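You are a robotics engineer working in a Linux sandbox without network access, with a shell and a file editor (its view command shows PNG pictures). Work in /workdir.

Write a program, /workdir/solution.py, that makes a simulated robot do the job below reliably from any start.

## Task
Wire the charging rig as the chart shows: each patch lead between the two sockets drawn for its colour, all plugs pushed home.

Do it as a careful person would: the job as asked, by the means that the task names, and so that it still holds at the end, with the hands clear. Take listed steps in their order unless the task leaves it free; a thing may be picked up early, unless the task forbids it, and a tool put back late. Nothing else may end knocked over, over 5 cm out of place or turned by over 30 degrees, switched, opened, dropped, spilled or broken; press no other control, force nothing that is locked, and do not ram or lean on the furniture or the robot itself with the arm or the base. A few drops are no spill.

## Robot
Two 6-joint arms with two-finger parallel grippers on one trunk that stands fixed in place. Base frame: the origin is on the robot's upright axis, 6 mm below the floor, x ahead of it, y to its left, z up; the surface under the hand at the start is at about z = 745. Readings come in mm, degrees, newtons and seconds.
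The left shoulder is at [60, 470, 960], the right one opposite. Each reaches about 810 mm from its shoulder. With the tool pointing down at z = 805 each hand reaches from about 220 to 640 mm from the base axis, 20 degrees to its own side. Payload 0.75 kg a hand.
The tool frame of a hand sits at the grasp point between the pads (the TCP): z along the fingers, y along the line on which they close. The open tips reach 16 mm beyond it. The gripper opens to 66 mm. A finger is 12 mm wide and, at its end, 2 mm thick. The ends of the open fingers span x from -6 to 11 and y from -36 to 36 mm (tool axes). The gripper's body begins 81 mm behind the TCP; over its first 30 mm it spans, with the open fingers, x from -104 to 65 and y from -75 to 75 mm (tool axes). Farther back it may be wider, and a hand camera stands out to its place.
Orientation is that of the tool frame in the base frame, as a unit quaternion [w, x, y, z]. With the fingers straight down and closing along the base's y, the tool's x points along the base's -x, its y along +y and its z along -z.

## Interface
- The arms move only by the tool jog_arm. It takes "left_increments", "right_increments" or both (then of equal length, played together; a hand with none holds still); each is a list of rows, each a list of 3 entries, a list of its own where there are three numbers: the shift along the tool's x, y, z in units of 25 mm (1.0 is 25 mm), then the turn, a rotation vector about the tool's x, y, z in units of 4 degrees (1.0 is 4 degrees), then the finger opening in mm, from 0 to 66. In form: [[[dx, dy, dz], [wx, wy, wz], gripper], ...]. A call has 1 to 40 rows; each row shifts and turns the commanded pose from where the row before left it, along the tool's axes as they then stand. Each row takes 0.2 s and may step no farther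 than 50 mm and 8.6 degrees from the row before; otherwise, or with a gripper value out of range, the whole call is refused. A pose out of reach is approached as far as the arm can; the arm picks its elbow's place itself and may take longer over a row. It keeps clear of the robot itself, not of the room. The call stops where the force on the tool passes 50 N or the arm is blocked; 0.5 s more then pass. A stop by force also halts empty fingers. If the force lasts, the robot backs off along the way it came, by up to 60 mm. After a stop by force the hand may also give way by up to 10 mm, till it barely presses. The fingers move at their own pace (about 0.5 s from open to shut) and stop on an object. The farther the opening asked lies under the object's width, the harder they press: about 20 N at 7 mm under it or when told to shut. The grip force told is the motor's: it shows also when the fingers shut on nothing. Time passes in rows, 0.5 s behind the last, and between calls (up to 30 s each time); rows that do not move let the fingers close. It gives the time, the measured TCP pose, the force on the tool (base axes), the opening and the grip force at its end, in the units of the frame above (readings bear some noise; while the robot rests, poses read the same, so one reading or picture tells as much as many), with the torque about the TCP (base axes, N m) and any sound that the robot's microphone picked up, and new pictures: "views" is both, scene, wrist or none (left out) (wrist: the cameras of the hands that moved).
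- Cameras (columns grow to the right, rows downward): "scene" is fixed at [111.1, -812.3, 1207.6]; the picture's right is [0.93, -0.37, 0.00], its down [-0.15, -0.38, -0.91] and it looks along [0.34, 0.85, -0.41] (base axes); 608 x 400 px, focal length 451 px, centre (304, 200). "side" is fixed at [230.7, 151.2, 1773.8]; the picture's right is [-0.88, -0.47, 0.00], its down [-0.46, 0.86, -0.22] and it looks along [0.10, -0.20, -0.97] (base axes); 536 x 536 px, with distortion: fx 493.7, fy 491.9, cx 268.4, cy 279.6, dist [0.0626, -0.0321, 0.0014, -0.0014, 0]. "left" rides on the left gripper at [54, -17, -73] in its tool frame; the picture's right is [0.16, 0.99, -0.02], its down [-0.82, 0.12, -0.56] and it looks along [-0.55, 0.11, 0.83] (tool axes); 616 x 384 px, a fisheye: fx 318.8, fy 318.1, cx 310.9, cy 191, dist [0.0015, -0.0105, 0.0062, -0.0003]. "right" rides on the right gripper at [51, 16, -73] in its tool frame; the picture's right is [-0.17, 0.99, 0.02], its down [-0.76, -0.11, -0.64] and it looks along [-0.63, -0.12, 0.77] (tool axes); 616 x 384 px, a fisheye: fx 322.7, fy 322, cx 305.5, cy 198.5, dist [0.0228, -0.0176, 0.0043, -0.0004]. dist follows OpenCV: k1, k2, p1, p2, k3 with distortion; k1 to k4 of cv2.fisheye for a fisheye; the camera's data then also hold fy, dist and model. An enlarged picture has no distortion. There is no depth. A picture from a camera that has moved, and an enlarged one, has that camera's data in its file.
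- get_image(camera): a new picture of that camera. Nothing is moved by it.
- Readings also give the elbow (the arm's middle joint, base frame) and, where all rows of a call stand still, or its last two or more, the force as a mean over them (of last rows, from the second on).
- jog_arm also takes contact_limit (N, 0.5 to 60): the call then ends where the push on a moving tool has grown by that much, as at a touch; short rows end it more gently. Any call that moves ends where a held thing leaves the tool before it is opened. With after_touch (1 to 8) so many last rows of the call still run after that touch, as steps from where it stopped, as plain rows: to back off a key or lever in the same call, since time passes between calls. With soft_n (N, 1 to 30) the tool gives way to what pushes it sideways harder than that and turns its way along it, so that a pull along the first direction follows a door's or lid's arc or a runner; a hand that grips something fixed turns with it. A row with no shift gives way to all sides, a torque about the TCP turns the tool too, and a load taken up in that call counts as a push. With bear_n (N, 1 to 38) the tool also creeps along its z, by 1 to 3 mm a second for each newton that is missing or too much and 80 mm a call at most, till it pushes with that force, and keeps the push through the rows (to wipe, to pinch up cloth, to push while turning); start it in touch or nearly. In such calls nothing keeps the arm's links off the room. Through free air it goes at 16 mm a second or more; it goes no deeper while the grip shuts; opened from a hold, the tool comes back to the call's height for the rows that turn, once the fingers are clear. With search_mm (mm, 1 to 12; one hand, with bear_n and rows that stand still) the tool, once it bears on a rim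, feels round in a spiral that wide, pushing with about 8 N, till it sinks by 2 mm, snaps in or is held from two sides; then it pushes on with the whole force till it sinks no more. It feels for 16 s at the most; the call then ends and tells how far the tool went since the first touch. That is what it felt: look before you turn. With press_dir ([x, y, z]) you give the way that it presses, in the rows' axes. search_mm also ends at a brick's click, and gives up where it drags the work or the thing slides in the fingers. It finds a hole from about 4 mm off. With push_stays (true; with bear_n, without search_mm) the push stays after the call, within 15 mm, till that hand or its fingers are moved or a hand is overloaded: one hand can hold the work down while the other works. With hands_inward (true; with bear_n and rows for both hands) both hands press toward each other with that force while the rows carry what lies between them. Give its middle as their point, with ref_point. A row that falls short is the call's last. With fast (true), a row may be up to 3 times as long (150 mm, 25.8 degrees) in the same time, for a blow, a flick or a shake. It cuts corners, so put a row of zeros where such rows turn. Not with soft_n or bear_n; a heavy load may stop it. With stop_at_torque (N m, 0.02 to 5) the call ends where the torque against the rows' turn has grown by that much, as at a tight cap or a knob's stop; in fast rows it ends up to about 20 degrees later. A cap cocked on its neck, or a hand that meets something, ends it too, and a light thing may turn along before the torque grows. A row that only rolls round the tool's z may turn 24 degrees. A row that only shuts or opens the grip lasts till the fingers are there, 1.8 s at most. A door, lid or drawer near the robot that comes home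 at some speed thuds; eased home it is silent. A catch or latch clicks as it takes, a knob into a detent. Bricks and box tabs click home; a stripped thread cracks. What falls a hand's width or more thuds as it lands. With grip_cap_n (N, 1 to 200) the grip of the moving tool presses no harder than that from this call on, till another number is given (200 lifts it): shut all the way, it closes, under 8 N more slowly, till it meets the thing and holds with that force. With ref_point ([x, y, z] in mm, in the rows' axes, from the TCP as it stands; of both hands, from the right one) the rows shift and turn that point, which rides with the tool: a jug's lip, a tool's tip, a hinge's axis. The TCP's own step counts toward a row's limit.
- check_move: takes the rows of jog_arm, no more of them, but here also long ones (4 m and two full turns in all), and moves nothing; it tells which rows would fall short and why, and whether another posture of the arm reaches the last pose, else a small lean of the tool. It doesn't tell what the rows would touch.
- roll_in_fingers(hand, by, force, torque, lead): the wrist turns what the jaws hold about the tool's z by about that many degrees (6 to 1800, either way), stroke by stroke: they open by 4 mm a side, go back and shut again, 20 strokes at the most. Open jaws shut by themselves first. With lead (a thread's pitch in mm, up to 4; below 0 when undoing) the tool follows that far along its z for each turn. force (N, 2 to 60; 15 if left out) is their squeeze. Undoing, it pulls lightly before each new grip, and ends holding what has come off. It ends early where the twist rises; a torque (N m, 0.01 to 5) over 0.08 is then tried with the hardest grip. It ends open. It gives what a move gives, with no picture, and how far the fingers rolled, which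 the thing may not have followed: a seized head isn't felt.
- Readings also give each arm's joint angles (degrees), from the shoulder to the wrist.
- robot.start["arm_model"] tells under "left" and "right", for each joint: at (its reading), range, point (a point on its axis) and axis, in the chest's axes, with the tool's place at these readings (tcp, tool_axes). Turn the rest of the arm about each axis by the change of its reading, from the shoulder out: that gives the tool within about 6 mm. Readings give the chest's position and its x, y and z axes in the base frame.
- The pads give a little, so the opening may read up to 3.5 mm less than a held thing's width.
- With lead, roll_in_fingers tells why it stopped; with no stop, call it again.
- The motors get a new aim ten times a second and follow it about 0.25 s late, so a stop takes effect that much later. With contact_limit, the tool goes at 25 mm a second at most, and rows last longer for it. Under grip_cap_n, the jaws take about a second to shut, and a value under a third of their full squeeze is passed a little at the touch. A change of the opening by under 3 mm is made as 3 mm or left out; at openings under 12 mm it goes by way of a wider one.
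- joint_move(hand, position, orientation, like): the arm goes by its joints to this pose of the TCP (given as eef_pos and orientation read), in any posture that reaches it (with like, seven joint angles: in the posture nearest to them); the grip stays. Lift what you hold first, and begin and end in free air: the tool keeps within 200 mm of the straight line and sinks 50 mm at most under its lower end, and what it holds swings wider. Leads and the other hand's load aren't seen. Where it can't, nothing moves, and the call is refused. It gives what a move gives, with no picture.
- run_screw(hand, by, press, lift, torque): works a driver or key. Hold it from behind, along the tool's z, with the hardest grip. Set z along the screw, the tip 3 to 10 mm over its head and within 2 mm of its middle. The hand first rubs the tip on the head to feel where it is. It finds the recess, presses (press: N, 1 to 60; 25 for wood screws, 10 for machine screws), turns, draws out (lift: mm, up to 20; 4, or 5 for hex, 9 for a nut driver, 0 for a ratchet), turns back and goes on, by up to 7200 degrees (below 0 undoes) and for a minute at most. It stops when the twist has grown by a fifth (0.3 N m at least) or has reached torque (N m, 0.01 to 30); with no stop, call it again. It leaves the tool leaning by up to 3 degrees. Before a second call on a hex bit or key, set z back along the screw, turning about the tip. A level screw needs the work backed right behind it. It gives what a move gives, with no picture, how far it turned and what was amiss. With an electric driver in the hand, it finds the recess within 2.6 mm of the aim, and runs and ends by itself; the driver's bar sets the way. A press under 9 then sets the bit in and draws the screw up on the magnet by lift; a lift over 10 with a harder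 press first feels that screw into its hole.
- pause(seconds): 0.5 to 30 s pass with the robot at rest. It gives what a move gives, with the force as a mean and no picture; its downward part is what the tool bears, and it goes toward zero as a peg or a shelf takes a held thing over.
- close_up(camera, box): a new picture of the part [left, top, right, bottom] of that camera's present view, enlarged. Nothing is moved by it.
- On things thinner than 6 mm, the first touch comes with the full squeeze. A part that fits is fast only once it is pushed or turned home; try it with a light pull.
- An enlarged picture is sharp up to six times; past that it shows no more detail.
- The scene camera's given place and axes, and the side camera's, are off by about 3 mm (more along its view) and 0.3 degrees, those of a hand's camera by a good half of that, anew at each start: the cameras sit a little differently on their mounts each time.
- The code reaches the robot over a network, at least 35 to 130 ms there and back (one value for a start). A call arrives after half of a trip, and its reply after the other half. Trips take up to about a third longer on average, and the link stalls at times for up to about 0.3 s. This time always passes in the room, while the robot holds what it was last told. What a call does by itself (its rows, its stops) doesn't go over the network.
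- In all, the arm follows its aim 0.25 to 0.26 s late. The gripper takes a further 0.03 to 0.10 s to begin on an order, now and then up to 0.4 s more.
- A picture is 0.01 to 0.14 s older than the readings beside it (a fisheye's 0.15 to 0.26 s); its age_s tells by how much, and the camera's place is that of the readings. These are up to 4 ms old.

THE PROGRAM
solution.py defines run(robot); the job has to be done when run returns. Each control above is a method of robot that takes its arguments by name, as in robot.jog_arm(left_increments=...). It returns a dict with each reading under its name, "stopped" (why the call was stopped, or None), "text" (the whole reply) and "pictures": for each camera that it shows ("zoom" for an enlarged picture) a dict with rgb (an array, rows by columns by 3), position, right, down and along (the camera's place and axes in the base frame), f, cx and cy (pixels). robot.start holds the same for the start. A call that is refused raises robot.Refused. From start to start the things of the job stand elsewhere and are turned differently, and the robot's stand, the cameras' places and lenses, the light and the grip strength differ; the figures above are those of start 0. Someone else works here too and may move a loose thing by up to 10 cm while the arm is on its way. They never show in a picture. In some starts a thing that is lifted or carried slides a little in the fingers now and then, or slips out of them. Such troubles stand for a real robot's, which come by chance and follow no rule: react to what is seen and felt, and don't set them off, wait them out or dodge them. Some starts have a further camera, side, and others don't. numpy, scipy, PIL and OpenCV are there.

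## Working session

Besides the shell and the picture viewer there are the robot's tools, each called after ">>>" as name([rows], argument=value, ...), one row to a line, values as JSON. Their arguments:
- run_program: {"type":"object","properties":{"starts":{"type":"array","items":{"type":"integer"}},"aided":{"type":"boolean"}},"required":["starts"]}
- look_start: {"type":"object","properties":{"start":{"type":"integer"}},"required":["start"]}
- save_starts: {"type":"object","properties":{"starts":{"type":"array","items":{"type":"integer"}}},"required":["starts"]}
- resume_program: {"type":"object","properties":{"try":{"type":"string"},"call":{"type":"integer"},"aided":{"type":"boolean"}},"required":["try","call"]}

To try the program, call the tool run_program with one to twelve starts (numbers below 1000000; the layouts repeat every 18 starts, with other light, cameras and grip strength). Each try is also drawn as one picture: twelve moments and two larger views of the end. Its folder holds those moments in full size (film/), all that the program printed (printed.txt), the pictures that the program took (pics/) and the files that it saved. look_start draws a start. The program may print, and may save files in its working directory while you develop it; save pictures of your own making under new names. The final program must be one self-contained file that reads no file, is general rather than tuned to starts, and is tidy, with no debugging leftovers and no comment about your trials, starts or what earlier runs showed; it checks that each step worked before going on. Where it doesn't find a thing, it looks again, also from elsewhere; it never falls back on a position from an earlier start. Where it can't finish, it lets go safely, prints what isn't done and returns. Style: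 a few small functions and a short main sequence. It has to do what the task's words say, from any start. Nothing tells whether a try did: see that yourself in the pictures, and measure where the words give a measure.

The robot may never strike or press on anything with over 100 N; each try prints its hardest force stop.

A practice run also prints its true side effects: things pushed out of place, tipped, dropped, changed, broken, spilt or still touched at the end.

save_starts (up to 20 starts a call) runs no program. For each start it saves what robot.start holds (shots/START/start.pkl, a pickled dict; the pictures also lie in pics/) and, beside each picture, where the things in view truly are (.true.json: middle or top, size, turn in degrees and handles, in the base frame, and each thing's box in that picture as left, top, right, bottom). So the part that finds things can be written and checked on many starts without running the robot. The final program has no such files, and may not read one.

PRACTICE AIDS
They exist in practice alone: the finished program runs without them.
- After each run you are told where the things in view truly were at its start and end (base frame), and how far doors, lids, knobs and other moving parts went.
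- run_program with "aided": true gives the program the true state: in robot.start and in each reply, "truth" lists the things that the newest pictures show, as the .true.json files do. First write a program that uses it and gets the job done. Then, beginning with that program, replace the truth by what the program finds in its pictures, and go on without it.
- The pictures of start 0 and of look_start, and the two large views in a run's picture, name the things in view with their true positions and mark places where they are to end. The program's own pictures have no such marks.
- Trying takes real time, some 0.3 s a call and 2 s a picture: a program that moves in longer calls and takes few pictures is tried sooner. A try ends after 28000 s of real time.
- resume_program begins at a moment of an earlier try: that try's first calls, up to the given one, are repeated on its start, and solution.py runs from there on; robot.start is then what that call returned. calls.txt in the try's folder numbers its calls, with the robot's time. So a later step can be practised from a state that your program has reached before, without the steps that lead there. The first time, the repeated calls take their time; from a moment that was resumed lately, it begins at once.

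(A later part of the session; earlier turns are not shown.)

View /workdir/tmp/scene0.png

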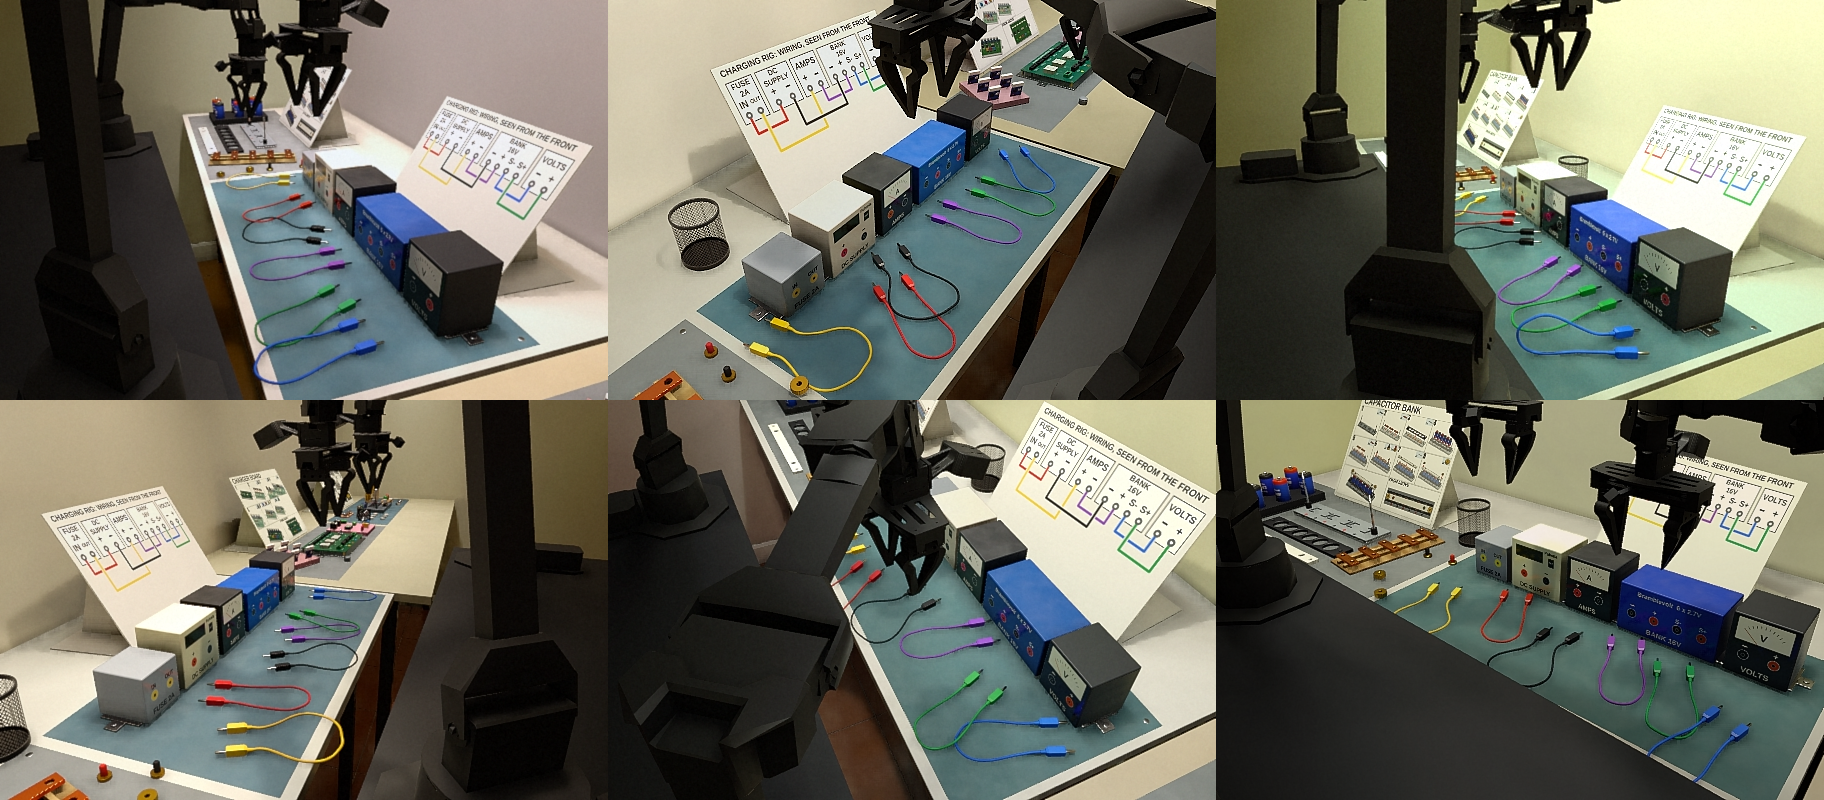

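View /workdir/tmp/side0.png

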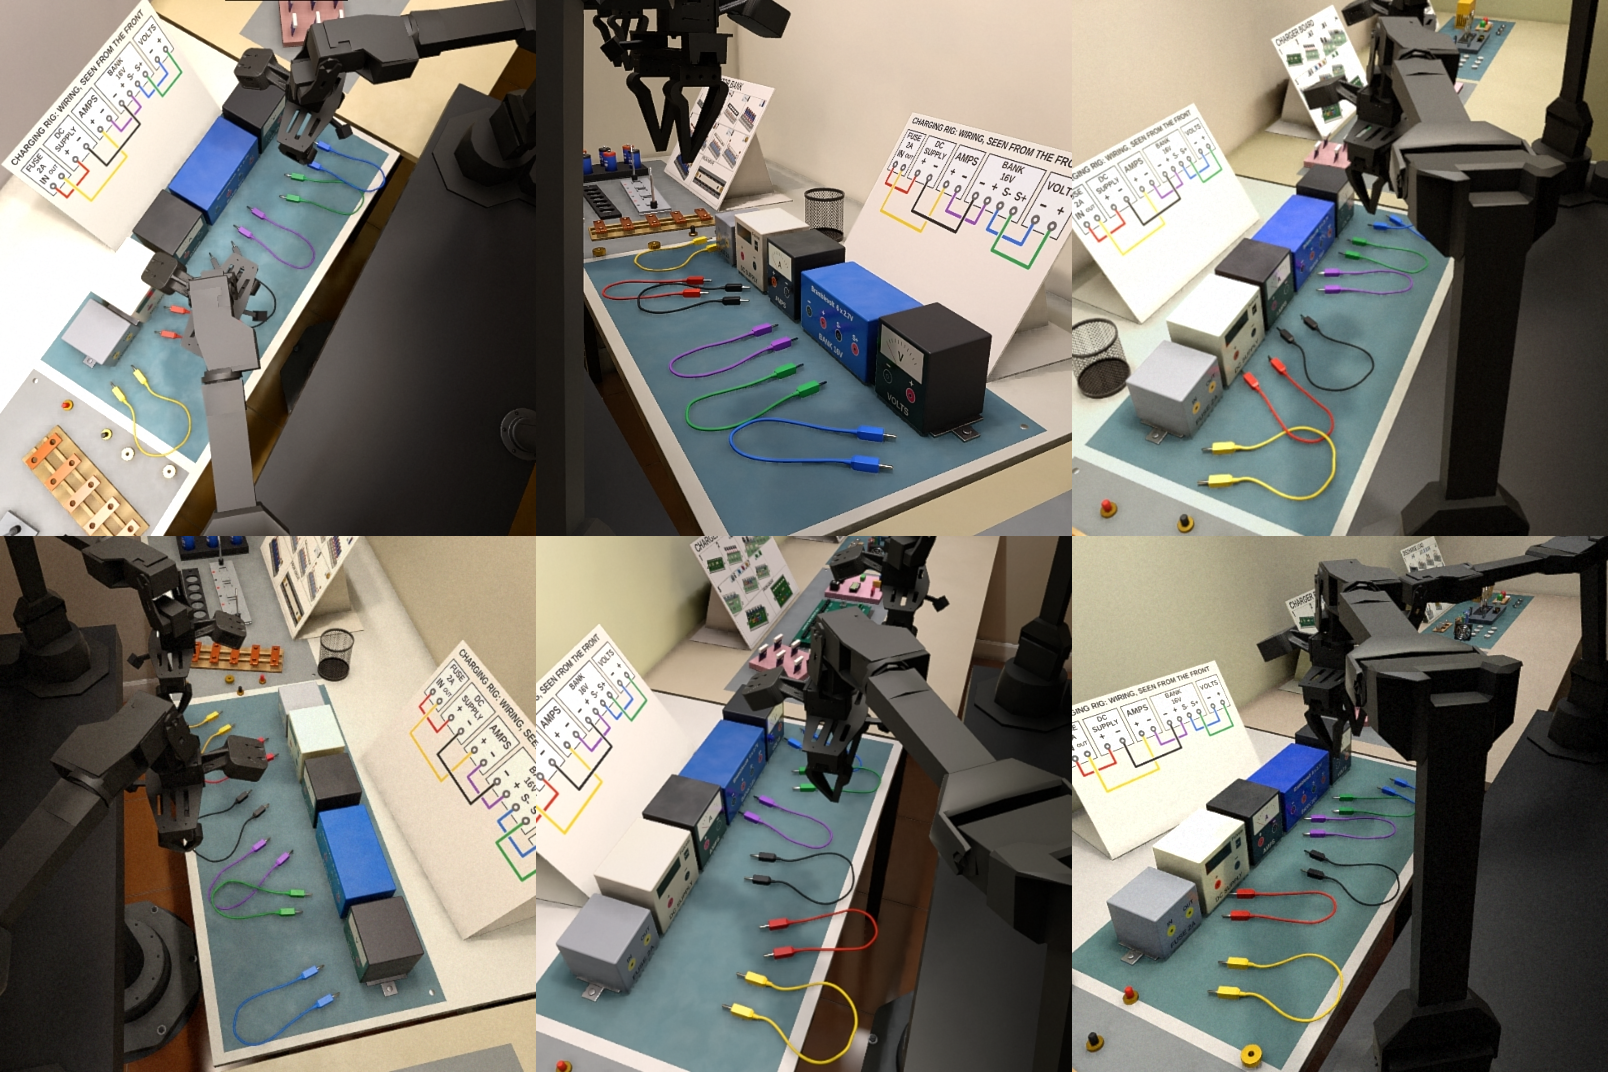

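View /workdir/tmp/scene1.png

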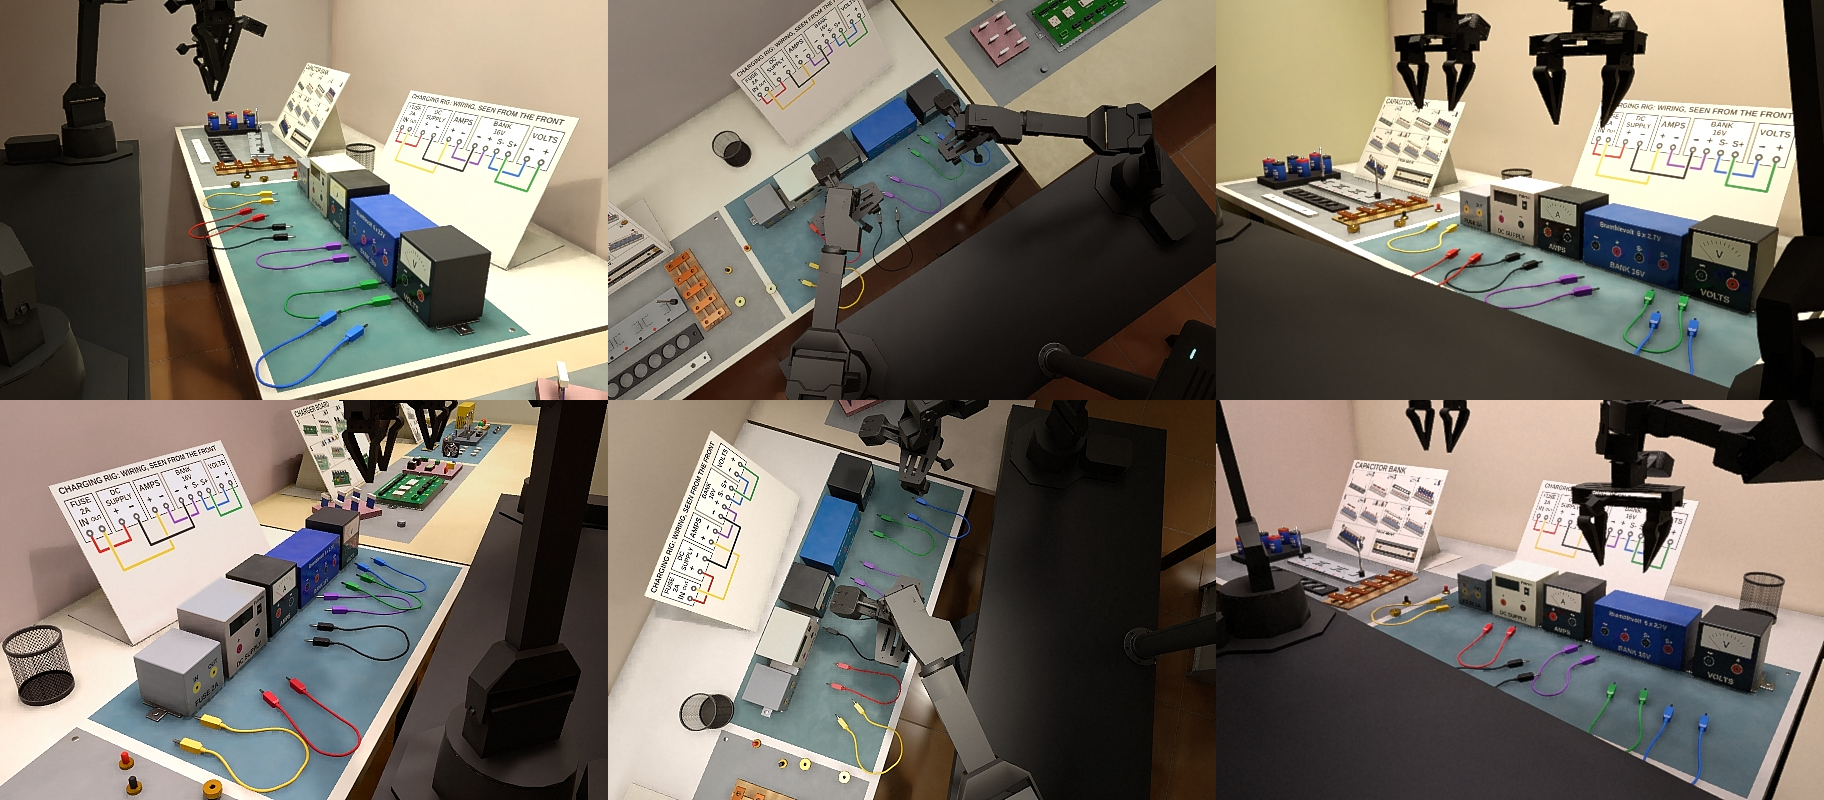

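View /workdir/tmp/scene2.png

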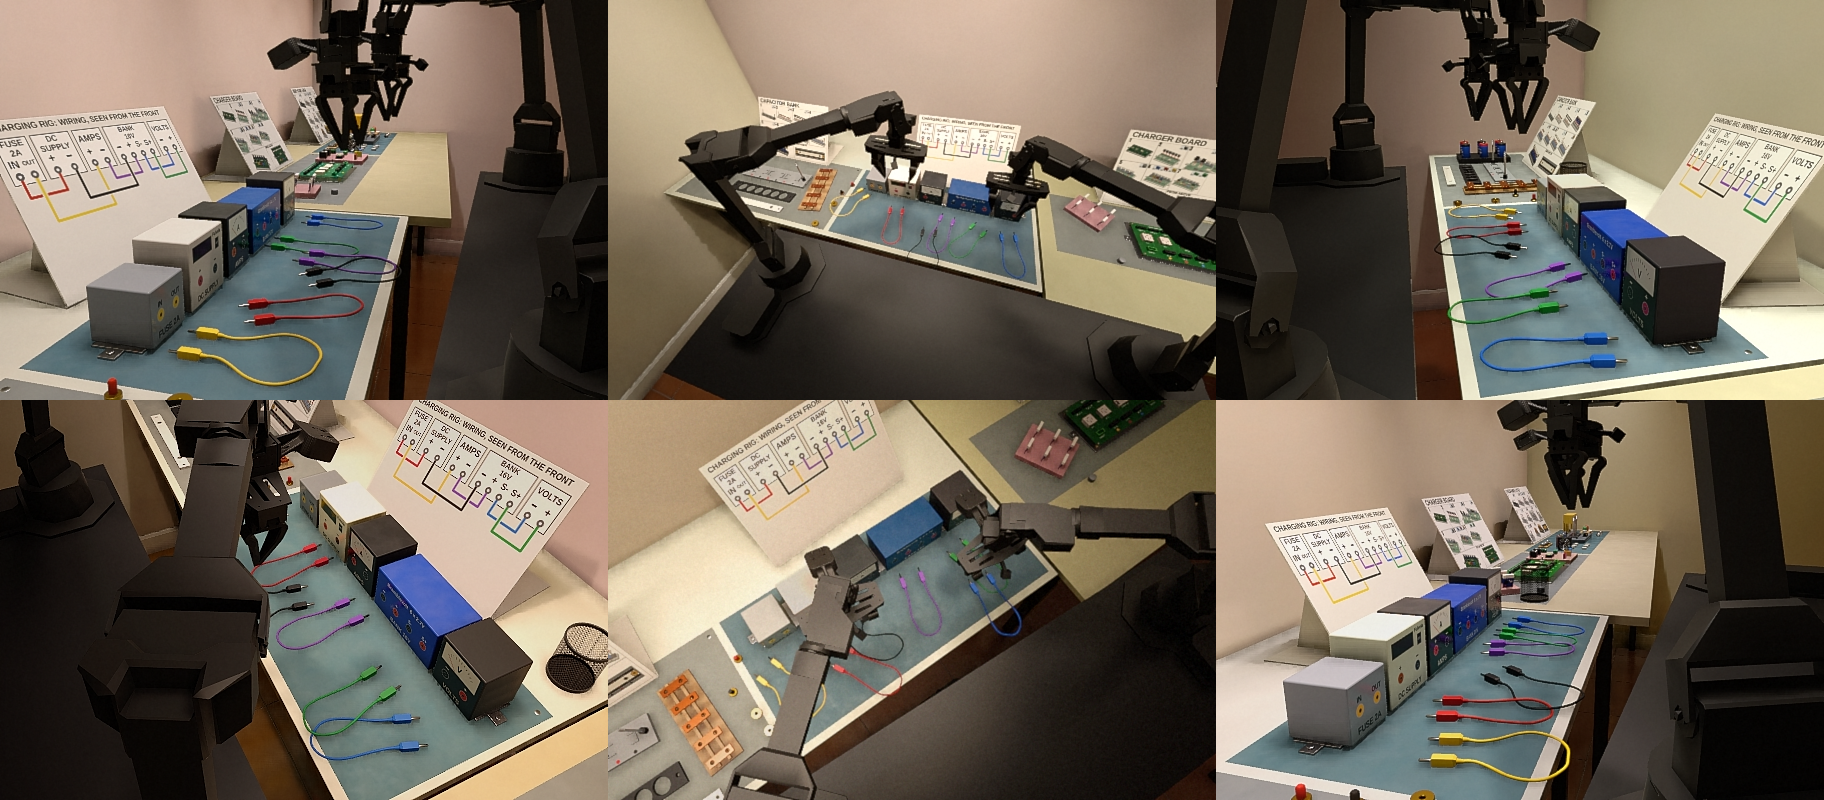

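```bash
cd /workdir && python3 -c "
import json,glob,pickle,numpy as np
np.set_printoptions(precision=2,suppress=True,linewidth=200)
for i in range(18):
    T={}
    for f in glob.glob(f'shots/{i}/pics/*.true.json'):
        for t in json.load(open(f))['things']:
            T[(t['name'],tuple(t.get('centre',t.get('top',[]))))]=t
    d=pickle.load(open(f'shots/{i}/start.pkl','rb'))
    print(i,d['left_eef_pos'],d['right_eef_pos'],d['chest position'],d['arm_model']['left']['point'][1],d['arm_model']['right']['point'][1])
    print('   ',[(k[0].split()[0],k[1],t['yaw']+90, t['tilt']) for k,t in sorted(T.items()) if 'plug' in k[0]], set(tuple(t['size']) for k,t in T.items() if 'plug' in k[0]))
    print('   ',[t for k,t in sorted(T.items()) if 'patch' not in k[0]])
"
python3 -c "
import pickle,numpy as np
from PIL import Image
from scipy.spatial.transform import Rotation as R
np.set_printoptions(precision=2,suppress=True,linewidth=200)
for i in range(18):
  d=pickle.load(open(f'/workdir/shots/{i}/start.pkl','rb'))
  for h in ['left','right']:
    p=d['pictures'][h];q=d[h+'_orientation'];M=R.from_quat(q[1:]+q[:1]).as_matrix()
    print(i,h,M.T@(p['position']-d[h+'_eef_pos']),M.T@p['right'],M.T@p['along'],p['f'],p['cx'],p['cy'],p['rgb'].shape,p.get('model'))
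for cam in ['left','right']:
  for b in range(3):
    ims=[pickle.load(open(f'/workdir/shots/{i}/start.pkl','rb'))['pictures'][cam]['rgb'] for i in range(6*b,6*b+6)]
    h=max(i.shape[0] for i in ims);w=max(i.shape[1] for i in ims)
    o=np.zeros((2*h,3*w,3),np.uint8)
    for k,i in enumerate(ims): o[(k//3)*h:(k//3)*h+i.shape[0],(k%3)*w:(k%3)*w+i.shape[1]]=i
    Image.fromarray(o).save(f'/workdir/tmp/{cam}{b}.png')
"
```

```text
0 [344.9, 81.3, 1001.6] [358.0, -216.4, 1069.5] [0.1, -0.1, 960.1] [60.0, 470.0, 0.0] [60.0, -470.0, 0.0]
    [('black', (430.0, -74.0, 752.0), -37.0, 90), ('black', (458.0, -29.0, 752.0), -34.0, 90), ('blue', (378.0, -331.0, 752.0), 3.0, 89), ('blue', (379.0, -383.0, 752.0), 1.0, 90), ('purple', (434.0, -173.0, 752.0), -5.0, 90), ('purple', (439.0, -121.0, 752.0), -5.0, 90), ('red', (471.0, 149.0, 752.0), 17.0, 90), ('red', (480.0, 95.0, 752.0), 16.0, 90), ('yellow', (478.0, 246.0, 752.0), -22.0, 90), ('yellow', (497.0, 294.0, 752.0), -22.0, 90)] {(12.0, 12.0, 55.0)}
    []
1 [358.5, 323.3, 1123.8] [282.9, -63.0, 1071.7] [-0.1, 0.3, 960.0] [60.0, 470.0, 0.0] [60.0, -470.0, 0.0]
    [('black', (463.0, 206.0, 748.0), -30.0, 90), ('black', (489.0, 252.0, 748.0), -30.0, 90), ('blue', (408.0, -229.0, 748.0), -43.0, 90), ('blue', (444.0, -191.0, 748.0), -43.0, 90), ('purple', (458.0, 93.0, 748.0), 3.0, 90), ('purple', (461.0, 41.0, 748.0), 3.0, 90), ('red', (419.0, 268.0, 748.0), -29.0, 90), ('red', (445.0, 314.0, 748.0), -31.0, 90), ('yellow', (533.0, 501.0, 748.0), 8.0, 90), ('yellow', (540.0, 449.0, 748.0), 8.0, 90)] {(11.0, 11.0, 52.0)}
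    []
2 [273.8, 96.9, 1055.0] [312.0, -167.6, 1102.7] [0.1, 0.1, 960.0] [60.0, 470.0, 0.0] [60.0, -470.0, 0.0]
    [('black', (400.0, 61.0, 749.0), -27.0, 90), ('black', (424.0, 108.0, 749.0), -27.0, 90), ('blue', (368.0, -323.0, 749.0), 267.0, 90), ('blue', (391.0, -282.0, 750.0), 269.0, 82), ('purple', (402.0, -38.0, 749.0), 25.0, 90), ('purple', (424.0, -85.0, 749.0), 25.0, 90), ('red', (405.0, 176.0, 749.0), -29.0, 90), ('red', (430.0, 221.0, 749.0), -28.0, 90), ('yellow', (380.0, 396.0, 749.0), 27.0, 90), ('yellow', (404.0, 349.0, 749.0), 27.0, 90)] {(12.0, 12.0, 55.0)}
    []
3 [334.1, 118.3, 1041.5] [322.8, -145.2, 1060.5] [-0.0, 0.0, 960.0] [60.0, 470.0, 0.0] [60.0, -470.0, 0.0]
    [('black', (421.0, 106.0, 745.0), 36.0, 90), ('black', (452.0, 64.0, 745.0), 36.0, 90), ('blue', (490.0, -280.0, 745.0), 18.0, 90), ('blue', (506.0, -330.0, 745.0), 18.0, 90), ('purple', (440.0, -17.0, 745.0), 31.0, 90), ('purple', (482.0, -54.0, 745.0), 36.0, 90), ('red', (477.0, 252.0, 745.0), 17.0, 90), ('red', (492.0, 202.0, 745.0), 17.0, 90), ('yellow', (383.0, 349.0, 745.0), 29.0, 90), ('yellow', (407.0, 304.0, 745.0), 29.0, 90)] {(12.0, 12.0, 53.0)}
    []
4 [336.7, 111.2, 1032.7] [306.7, -176.1, 1079.4] [0.1, 0.1, 960.2] [60.0, 470.0, 0.0] [60.0, -470.0, 0.0]
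    [('black', (460.0, 93.0, 750.0), 9.0, 90), ('black', (469.0, 41.0, 750.0), 9.0, 90), ('blue', (503.0, -338.0, 750.0), -24.0, 90), ('blue', (524.0, -291.0, 750.0), -24.0, 90), ('purple', (519.0, -96.0, 750.0), -13.0, 90), ('purple', (531.0, -45.0, 750.0), -13.0, 90), ('red', (379.0, 215.0, 750.0), 28.0, 90), ('red', (403.0, 169.0, 750.0), 28.0, 90), ('yellow', (403.0, 268.0, 750.0), -1.0, 90), ('yellow', (404.0, 320.0, 750.0), -1.0, 90)] {(12.0, 12.0, 56.0)}
    []
5 [320.3, 152.8, 1055.2] [338.8, -102.0, 996.7] [-0.1, 0.1, 959.8] [60.0, 470.0, 0.0] [60.0, -470.0, 0.0]
    [('black', (396.0, 109.0, 747.0), 5.0, 90), ('black', (420.0, 61.0, 747.0), -4.0, 90), ('blue', (387.0, -257.0, 747.0), -10.0, 90), ('blue', (396.0, -211.0, 747.0), -8.0, 89), ('purple', (454.0, 4.0, 747.0), 29.0, 90), ('purple', (479.0, -42.0, 747.0), 29.0, 90), ('red', (452.0, 258.0, 747.0), 28.0, 90), ('red', (475.0, 212.0, 747.0), 29.0, 90), ('yellow', (375.0, 386.0, 747.0), 23.0, 90), ('yellow', (395.0, 339.0, 747.0), 23.0, 90)] {(12.0, 12.0, 54.0)}
    []
6 [336.2, 112.5, 1038.6] [311.2, -170.2, 1108.0] [-0.1, -0.1, 960.1] [60.0, 470.0, 0.0] [60.0, -470.0, 0.0]
    [('black', (447.0, 0.0, 747.0), -11.0, 90), ('black', (458.0, 51.0, 747.0), -11.0, 90), ('blue', (437.0, -297.0, 747.0), 27.0, 90), ('blue', (460.0, -343.0, 747.0), 27.0, 90), ('purple', (529.0, -125.0, 747.0), -6.0, 90), ('purple', (535.0, -73.0, 747.0), -6.0, 90), ('red', (407.0, 164.0, 747.0), 22.0, 90), ('red', (425.0, 115.0, 747.0), 22.0, 88), ('yellow', (471.0, 211.0, 747.0), -10.0, 90), ('yellow', (480.0, 262.0, 747.0), -10.0, 90)] {(12.0, 12.0, 55.0)}
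    []
7 [343.3, 239.8, 1067.9] [346.2, -73.2, 1021.1] [-0.1, 0.1, 960.1] [60.0, 470.0, 0.0] [60.0, -470.0, 0.0]
    [('black', (351.0, 129.0, 747.0), -26.0, 90), ('black', (374.0, 176.0, 747.0), -26.0, 90), ('blue', (483.0, -116.0, 747.0), 18.0, 90), ('blue', (499.0, -165.0, 747.0), 18.0, 90), ('purple', (420.0, 118.0, 747.0), 35.0, 90), ('purple', (450.0, 75.0, 747.0), 35.0, 90), ('red', (456.0, 354.0, 747.0), 12.0, 90), ('red', (466.0, 303.0, 747.0), 12.0, 90), ('yellow', (328.0, 452.0, 747.0), 36.0, 90), ('yellow', (359.0, 410.0, 747.0), 36.0, 90)] {(11.0, 11.0, 51.0)}
    []
8 [331.9, 124.1, 1054.7] [331.5, -125.2, 1047.4] [-0.0, -0.1, 960.0] [60.0, 470.0, 0.0] [60.0, -470.0, 0.0]
    [('black', (479.0, 43.0, 749.0), -13.0, 90), ('black', (491.0, 94.0, 749.0), -14.0, 90), ('blue', (414.0, -224.0, 750.0), 14.0, 89), ('blue', (425.0, -276.0, 749.0), 13.0, 90), ('purple', (437.0, -92.0, 749.0), -32.0, 90), ('purple', (465.0, -48.0, 749.0), -32.0, 90), ('red', (434.0, 202.0, 749.0), 12.0, 90), ('red', (442.0, 149.0, 749.0), 11.0, 90), ('yellow', (539.0, 366.0, 749.0), 13.0, 90), ('yellow', (551.0, 315.0, 749.0), 13.0, 90)] {(12.0, 12.0, 57.0)}
    []
9 [302.1, 184.1, 1086.8] [280.4, -76.5, 1084.1] [-0.1, -0.1, 959.9] [60.0, 470.0, 0.0] [60.0, -470.0, 0.0]
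    [('black', (389.0, 172.0, 754.0), 14.0, 90), ('black', (402.0, 121.0, 754.0), 14.0, 90), ('blue', (397.0, -203.0, 754.0), -28.0, 90), ('blue', (422.0, -157.0, 754.0), -28.0, 90), ('purple', (400.0, 53.0, 754.0), 23.0, 90), ('purple', (438.0, 8.0, 754.0), 27.0, 90), ('red', (373.0, 302.0, 754.0), -27.0, 90), ('red', (397.0, 349.0, 754.0), -27.0, 90), ('yellow', (451.0, 483.0, 754.0), 2.0, 90), ('yellow', (453.0, 431.0, 754.0), 2.0, 90)] {(12.0, 12.0, 55.0)}
    []
10 [337.8, 108.2, 1034.1] [360.6, -212.6, 1033.1] [0.1, 0.0, 960.1] [60.0, 470.0, 0.0] [60.0, -470.0, 0.0]
    [('black', (520.0, 41.0, 750.0), -12.0, 90), ('black', (531.0, 92.0, 750.0), -12.0, 90), ('blue', (377.0, -312.0, 750.0), -14.0, 90), ('blue', (390.0, -261.0, 750.0), -14.0, 90), ('purple', (479.0, -101.0, 750.0), -15.0, 90), ('purple', (492.0, -50.0, 750.0), -15.0, 90), ('red', (483.0, 172.0, 750.0), -4.0, 90), ('red', (487.0, 224.0, 750.0), -4.0, 90), ('yellow', (421.0, 263.0, 750.0), -37.0, 90), ('yellow', (452.0, 305.0, 750.0), -37.0, 90)] {(11.0, 11.0, 52.0)}
    []
11 [372.7, 361.2, 1127.9] [351.2, -43.2, 998.0] [0.1, -0.0, 960.2] [60.0, 470.0, 0.0] [60.0, -470.0, 0.0]
    [('black', (334.0, 113.0, 750.0), -28.0, 90), ('black', (358.0, 159.0, 750.0), -26.0, 90), ('blue', (396.0, -122.0, 750.0), 15.0, 90), ('blue', (409.0, -172.0, 750.0), 15.0, 90), ('purple', (457.0, 67.0, 750.0), -16.0, 90), ('purple', (471.0, 117.0, 750.0), -16.0, 90), ('red', (431.0, 305.0, 750.0), 22.0, 90), ('red', (451.0, 257.0, 750.0), 22.0, 90), ('yellow', (439.0, 458.0, 750.0), -22.0, 90), ('yellow', (458.0, 506.0, 750.0), -22.0, 90)] {(11.0, 11.0, 52.0)}
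    []
12 [335.3, 112.7, 1000.0] [327.3, -134.0, 1020.2] [-0.2, 0.1, 960.0] [60.0, 470.0, 0.0] [60.0, -470.0, 0.0]
    [('black', (386.0, 71.0, 753.0), 44.0, 90), ('black', (419.0, 32.0, 754.0), 44.0, 88), ('blue', (520.0, -252.0, 753.0), 9.0, 90), ('blue', (528.0, -303.0, 753.0), 9.0, 90), ('purple', (446.0, -61.0, 753.0), 7.0, 90), ('purple', (448.0, -13.0, 753.0), -1.0, 90), ('red', (425.0, 222.0, 753.0), 36.0, 90), ('red', (455.0, 180.0, 753.0), 36.0, 90), ('yellow', (472.0, 335.0, 753.0), 6.0, 90), ('yellow', (478.0, 283.0, 753.0), 6.0, 90)] {(11.0, 11.0, 51.0)}
    []
13 [300.4, 188.5, 1080.9] [334.8, -114.2, 997.3] [-0.0, -0.1, 960.2] [60.0, 470.0, 0.0] [60.0, -470.0, 0.0]
    [('black', (356.0, 118.0, 749.0), 1.0, 90), ('black', (367.0, 69.0, 749.0), 0.0, 90), ('blue', (415.0, -178.0, 749.0), 11.0, 90), ('blue', (425.0, -229.0, 749.0), 11.0, 90), ('purple', (435.0, 12.0, 749.0), -9.0, 90), ('purple', (444.0, 63.0, 749.0), -9.0, 90), ('red', (426.0, 276.0, 749.0), 8.0, 90), ('red', (433.0, 225.0, 749.0), 8.0, 90), ('yellow', (470.0, 402.0, 749.0), -35.0, 90), ('yellow', (500.0, 445.0, 749.0), -35.0, 90)] {(12.0, 12.0, 53.0)}
    []
14 [319.3, 153.3, 1026.3] [337.9, -106.9, 1031.8] [-0.0, -0.1, 959.9] [60.0, 470.0, 0.0] [60.0, -470.0, 0.0]
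    [('black', (358.0, 95.0, 744.0), -37.0, 90), ('black', (390.0, 136.0, 744.0), -35.0, 90), ('blue', (412.0, -283.0, 744.0), -12.0, 90), ('blue', (423.0, -232.0, 744.0), -12.0, 90), ('purple', (447.0, 16.0, 744.0), 17.0, 90), ('purple', (461.0, -33.0, 744.0), 17.0, 90), ('red', (414.0, 225.0, 744.0), -5.0, 90), ('red', (422.0, 274.0, 744.0), -6.0, 90), ('yellow', (407.0, 342.0, 744.0), -36.0, 90), ('yellow', (438.0, 384.0, 744.0), -36.0, 90)] {(12.0, 12.0, 56.0)}
    []
15 [337.1, 109.7, 1044.4] [272.6, -99.3, 1078.0] [0.1, 0.0, 960.0] [60.0, 470.0, 0.0] [60.0, -470.0, 0.0]
    [('black', (418.0, 40.0, 743.0), -14.0, 90), ('black', (430.0, 91.0, 743.0), -14.0, 90), ('blue', (429.0, -314.0, 743.0), -24.0, 90), ('blue', (448.0, -267.0, 743.0), -24.0, 90), ('purple', (497.0, 7.0, 743.0), 0.0, 90), ('purple', (498.0, -45.0, 743.0), 0.0, 90), ('red', (521.0, 188.0, 743.0), 1.0, 90), ('red', (522.0, 136.0, 743.0), 1.0, 90), ('yellow', (482.0, 288.0, 743.0), -29.0, 90), ('yellow', (507.0, 334.0, 743.0), -29.0, 90)] {(12.0, 12.0, 56.0)}
    []
16 [374.1, 188.0, 995.9] [332.5, -121.6, 994.8] [-0.0, -0.1, 959.9] [60.0, 470.0, 0.0] [60.0, -470.0, 0.0]
    [('black', (448.0, 142.0, 747.0), -27.0, 90), ('black', (472.0, 188.0, 747.0), -27.0, 90), ('blue', (359.0, -194.0, 748.0), -2.0, 89), ('blue', (361.0, -142.0, 747.0), -2.0, 90), ('purple', (460.0, -43.0, 747.0), -12.0, 90), ('purple', (470.0, 8.0, 747.0), -12.0, 90), ('red', (362.0, 260.0, 747.0), 32.0, 90), ('red', (389.0, 216.0, 747.0), 32.0, 90), ('yellow', (435.0, 433.0, 747.0), 22.0, 90), ('yellow', (455.0, 384.0, 747.0), 22.0, 90)] {(11.0, 11.0, 52.0)}
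    []
17 [283.2, 64.9, 1056.9] [408.0, -282.1, 1042.0] [-0.0, 0.1, 960.0] [60.0, 470.0, 0.0] [60.0, -470.0, 0.0]
    [('black', (421.0, -14.0, 746.0), -24.0, 90), ('black', (442.0, 34.0, 746.0), -24.0, 90), ('blue', (524.0, -321.0, 746.0), -2.0, 90), ('blue', (525.0, -269.0, 746.0), -2.0, 90), ('purple', (490.0, -87.0, 746.0), 24.0, 90), ('purple', (509.0, -134.0, 746.0), 23.0, 90), ('red', (446.0, 185.0, 746.0), 20.0, 90), ('red', (464.0, 136.0, 746.0), 20.0, 90), ('yellow', (391.0, 290.0, 746.0), 19.0, 90), ('yellow', (408.0, 241.0, 746.0), 19.0, 90)] {(12.0, 12.0, 56.0)}
    []
0 left [ 53.34 -16.04 -71.67] [ 0.16  0.99 -0.02] [-0.55  0.11  0.83] 318.8 310.9 191.0 (384, 616, 3) fisheye
0 right [ 49.69  15.26 -73.1 ] [-0.16  0.99  0.02] [-0.63 -0.12  0.77] 322.7 305.5 198.5 (384, 616, 3) fisheye
1 left [ 49.43  -8.07 -70.95] [0.21 0.98 0.  ] [-0.52  0.11  0.85] 320.2 306.5 184.1 (384, 616, 3) fisheye
1 right [ 47.12   8.52 -72.93] [-0.19  0.98  0.05] [-0.54 -0.15  0.83] 328.7 322.7 194.2 (384, 616, 3) fisheye
2 left [ 51.87  -9.24 -71.3 ] [0.3  0.96 0.01] [-0.56  0.17  0.81] 306.5 305.5 192.9 (384, 616, 3) fisheye
2 right [ 47.53  15.63 -69.95] [-0.24  0.97  0.07] [-0.61 -0.21  0.76] 315.7 307.0 190.1 (384, 616, 3) fisheye
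3 left [ 47.84 -13.77 -72.76] [0.31 0.95 0.02] [-0.53  0.16  0.83] 337.0 306.2 200.1 (384, 616, 3) fisheye
3 right [ 49.74   8.76 -69.71] [-0.32  0.95 -0.  ] [-0.55 -0.18  0.82] 314.7 309.8 190.0 (384, 616, 3) fisheye
4 left [ 45.35 -17.01 -73.05] [ 0.3   0.95 -0.04] [-0.54  0.21  0.82] 328.8 302.7 199.1 (384, 616, 3) fisheye
4 right [ 46.78  17.72 -71.38] [-0.23  0.97  0.08] [-0.52 -0.19  0.84] 332.7 300.2 189.6 (384, 616, 3) fisheye
5 left [ 47.73  -8.68 -72.01] [ 0.31  0.95 -0.02] [-0.61  0.22  0.76] 321.0 317.6 195.3 (384, 616, 3) fisheye
5 right [ 43.35  14.01 -69.2 ] [-0.34  0.94 -0.04] [-0.55 -0.17  0.82] 313.3 311.2 196.3 (384, 616, 3) fisheye
6 left [ 45.25 -12.33 -71.29] [ 0.26  0.96 -0.02] [-0.54  0.16  0.82] 326.1 304.5 190.7 (384, 616, 3) fisheye
6 right [ 53.4    9.3  -74.69] [-0.32  0.95 -0.05] [-0.63 -0.17  0.76] 328.4 305.7 185.4 (384, 616, 3) fisheye
7 left [ 52.08 -10.62 -72.87] [ 0.15  0.99 -0.01] [-0.55  0.09  0.83] 308.0 301.5 192.0 (384, 616, 3) fisheye
7 right [ 51.74  17.83 -72.31] [-0.19  0.98 -0.03] [-0.64 -0.1   0.77] 322.3 306.3 191.6 (384, 616, 3) fisheye
8 left [ 42.85 -15.78 -68.45] [0.26 0.96 0.03] [-0.6   0.13  0.79] 335.2 321.2 194.5 (384, 616, 3) fisheye
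8 right [ 47.4   15.65 -74.98] [-0.18  0.98  0.07] [-0.54 -0.16  0.83] 329.7 313.0 189.7 (384, 616, 3) fisheye
9 left [ 47.77 -10.99 -70.63] [0.32 0.95 0.03] [-0.52  0.15  0.84] 330.6 312.1 185.9 (384, 616, 3) fisheye
9 right [ 46.    11.43 -70.32] [-0.23  0.97 -0.01] [-0.64 -0.14  0.75] 333.6 326.5 180.5 (384, 616, 3) fisheye
10 left [ 46.93 -16.18 -71.89] [ 0.2   0.98 -0.02] [-0.64  0.15  0.76] 337.8 299.1 199.5 (384, 616, 3) fisheye
10 right [ 48.42  11.81 -73.21] [-0.22  0.98 -0.02] [-0.6  -0.11  0.79] 326.3 318.4 198.2 (384, 616, 3) fisheye
11 left [ 47.69 -13.89 -68.31] [ 0.27  0.96 -0.05] [-0.53  0.2   0.82] 312.7 297.9 195.1 (384, 616, 3) fisheye
11 right [ 45.75   8.04 -70.54] [-0.36  0.93  0.  ] [-0.53 -0.21  0.82] 305.4 326.5 190.2 (384, 616, 3) fisheye
12 left [ 52.89 -14.34 -71.75] [ 0.26  0.96 -0.04] [-0.52  0.17  0.83] 307.2 317.4 195.0 (384, 616, 3) fisheye
12 right [ 41.45  16.   -71.35] [-0.36  0.93 -0.02] [-0.53 -0.19  0.83] 345.9 304.5 199.8 (384, 616, 3) fisheye
13 left [ 51.9  -13.93 -71.4 ] [0.29 0.95 0.1 ] [-0.64  0.12  0.76] 329.1 314.6 186.9 (384, 616, 3) fisheye
13 right [ 51.22  12.16 -74.12] [-0.22  0.97  0.03] [-0.61 -0.17  0.78] 345.3 317.1 187.8 (384, 616, 3) fisheye
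14 left [ 49.49  -7.01 -73.16] [0.28 0.95 0.09] [-0.59  0.1   0.8 ] 321.5 306.3 188.7 (384, 616, 3) fisheye
14 right [ 53.73  10.76 -74.82] [-0.22  0.97 -0.02] [-0.52 -0.1   0.85] 333.9 299.8 180.5 (384, 616, 3) fisheye
15 left [ 46.68  -7.04 -71.82] [ 0.22  0.97 -0.06] [-0.63  0.19  0.75] 329.0 302.6 184.1 (384, 616, 3) fisheye
15 right [ 53.31  18.01 -74.9 ] [-0.28  0.96  0.06] [-0.54 -0.21  0.82] 343.2 306.9 190.2 (384, 616, 3) fisheye
16 left [ 48.58 -15.42 -72.04] [ 0.27  0.96 -0.02] [-0.57  0.17  0.81] 292.0 305.0 196.1 (384, 616, 3) fisheye
16 right [ 50.25  12.95 -75.33] [-0.26  0.96 -0.04] [-0.56 -0.12  0.82] 312.8 300.2 185.7 (384, 616, 3) fisheye
17 left [ 49.23 -17.54 -71.32] [ 0.22  0.97 -0.05] [-0.55  0.17  0.82] 348.1 302.2 185.0 (384, 616, 3) fisheye
17 right [ 50.97  14.4  -74.55] [-0.29  0.96 -0.03] [-0.56 -0.14  0.82] 316.5 300.2 180.5 (384, 616, 3) fisheye
```

View /workdir/tmp/left0.png

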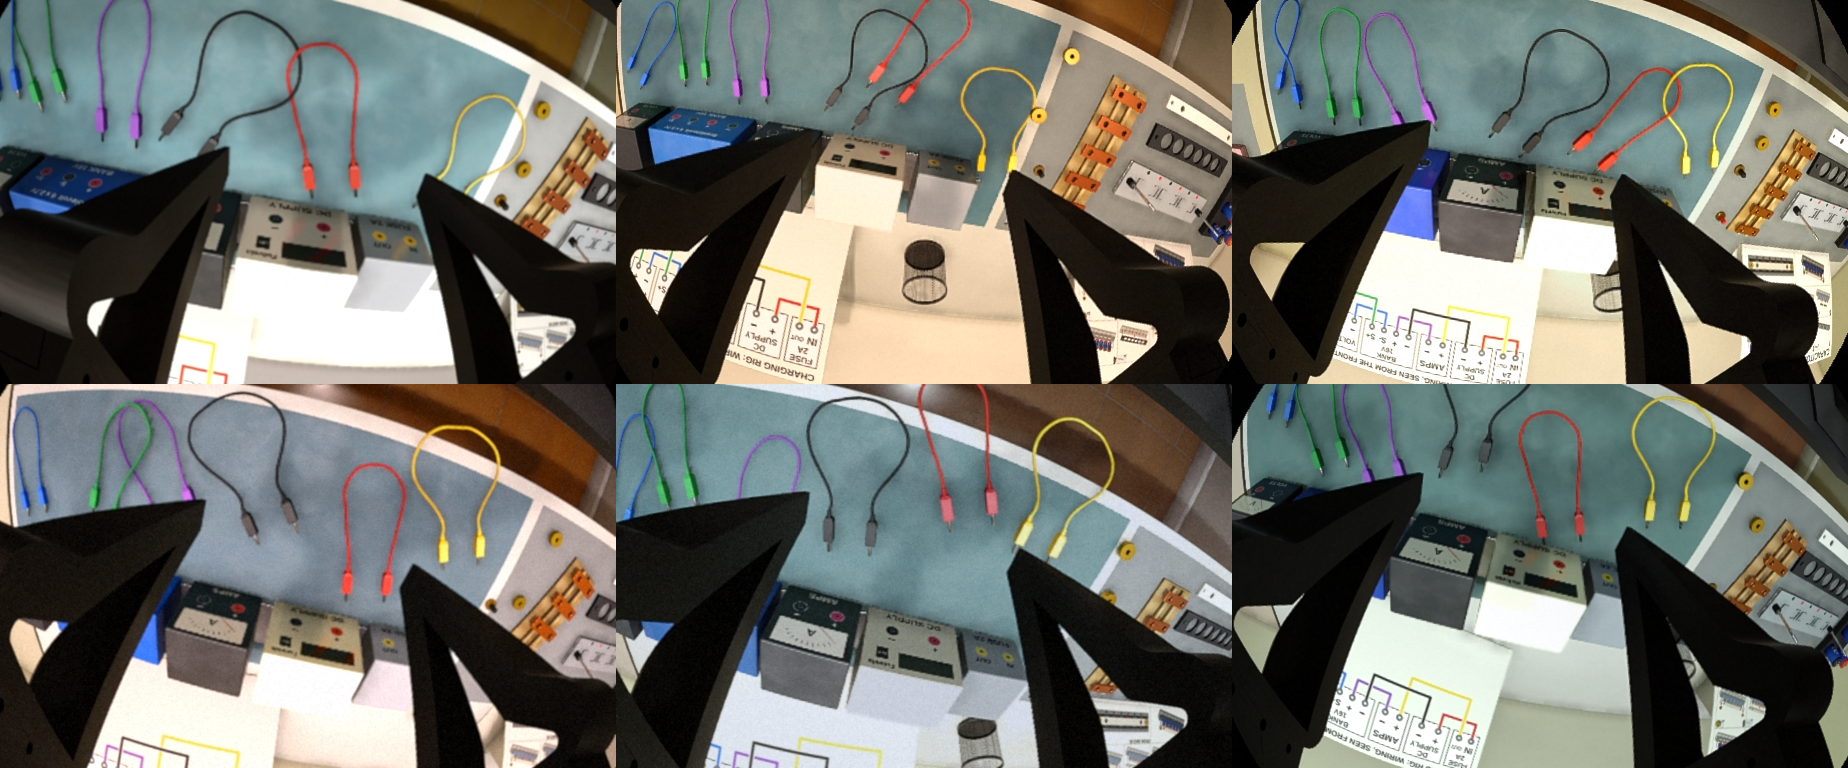

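```bash
cd /workdir && cat > solution.py <<'EOF'
import numpy as np, pickle
from scipy.spatial.transform import Rotation as Rot
np.set_printoptions(precision=1,suppress=True,linewidth=200)
DOWN=np.diag([-1.,1,-1])
def ori(yaw,tilt):
    return Rot.from_euler('z',yaw,degrees=True).as_matrix()@Rot.from_euler('y',-tilt,degrees=True).as_matrix()@DOWN
def pose(r,h):
    q=r[h+'_orientation']
    return np.array(r[h+'_eef_pos']),Rot.from_quat(list(q[1:])+[q[0]]).as_matrix()
def run(robot):
    log=[]
    cmd={h:pose(robot.start,h) for h in ('left','right')}
    def go(h,p,R,g=66,step=25,**kw):
        p=np.array(p,float);p0,R0=cmd[h]
        rv=Rot.from_matrix(R0.T@R).as_rotvec()
        n=int(max(1,np.ceil(np.linalg.norm(p-p0)/step),np.ceil(np.degrees(np.linalg.norm(rv))/6)))
        rows=[]
        for i in range(n):
            Ri=R0@Rot.from_rotvec(rv*i/n).as_matrix()
            rows.append([list(Ri.T@(p-p0)/n/25),list(np.degrees(rv)/n/4),g])
        r=robot.jog_arm(**{h+'_increments':rows},**kw)
        cmd[h]=(p,R)
        pm,Rm=pose(r,h)
        print(h,r['t'],'cmd',p,'err',pm-p,np.degrees(Rot.from_matrix(Rm@R.T).as_rotvec()),'F',r[h+'_ft_force'],r['stopped'],r[h+'_joint angles'])
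        log.append(r)
        return r
    r=go('left',cmd['left'][0],cmd['left'][1]); print(r['text'], r.keys())
    go('left',[380,150,950],ori(0,0),views='wrist')
    go('left',[400,150,900],ori(0,30),views='both')
    go('left',[440,150,830],ori(0,30),views='wrist')
    r=robot.close_up(camera='left',box=[200,100,420,300]);log.append(r);print(r['text'],r.keys(),{k:v for k,v in r['pictures']['zoom'].items() if k!='rgb'},r['pictures']['zoom']['rgb'].shape)
    go('left',[470,150,800],ori(0,30),g=12,views='both')
    r=robot.close_up(camera='left',box=[200,100,420,300]);log.append(r)
    for d in [(0,1,0)]*6+[(0,-1,0)]*8+[(0,0,1)]*6+[(0,0,-1)]*8+[(1,0,0)]*6+[(-1,0,0)]*8:
        go('left',cmd['left'][0]+d,ori(0,30),g=12)
    go('left',[380,250,950],ori(0,30),views='wrist')
    go('right',[400,-100,950],ori(0,30),views='wrist')
    go('right',[450,-100,920],ori(0,45),views='wrist')
    go('right',[440,-150,830],ori(0,30),views='wrist')
    r=robot.close_up(camera='right',box=[200,100,420,300]);log.append(r)
    go('right',[470,-150,800],ori(0,20),g=12,views='both')
    r=robot.close_up(camera='right',box=[200,100,420,300]);log.append(r)
    r=robot.get_image(camera='side');log.append(r)
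    pickle.dump(log,open('log.pkl','wb'))
EOF
```

```text
(no output)
```

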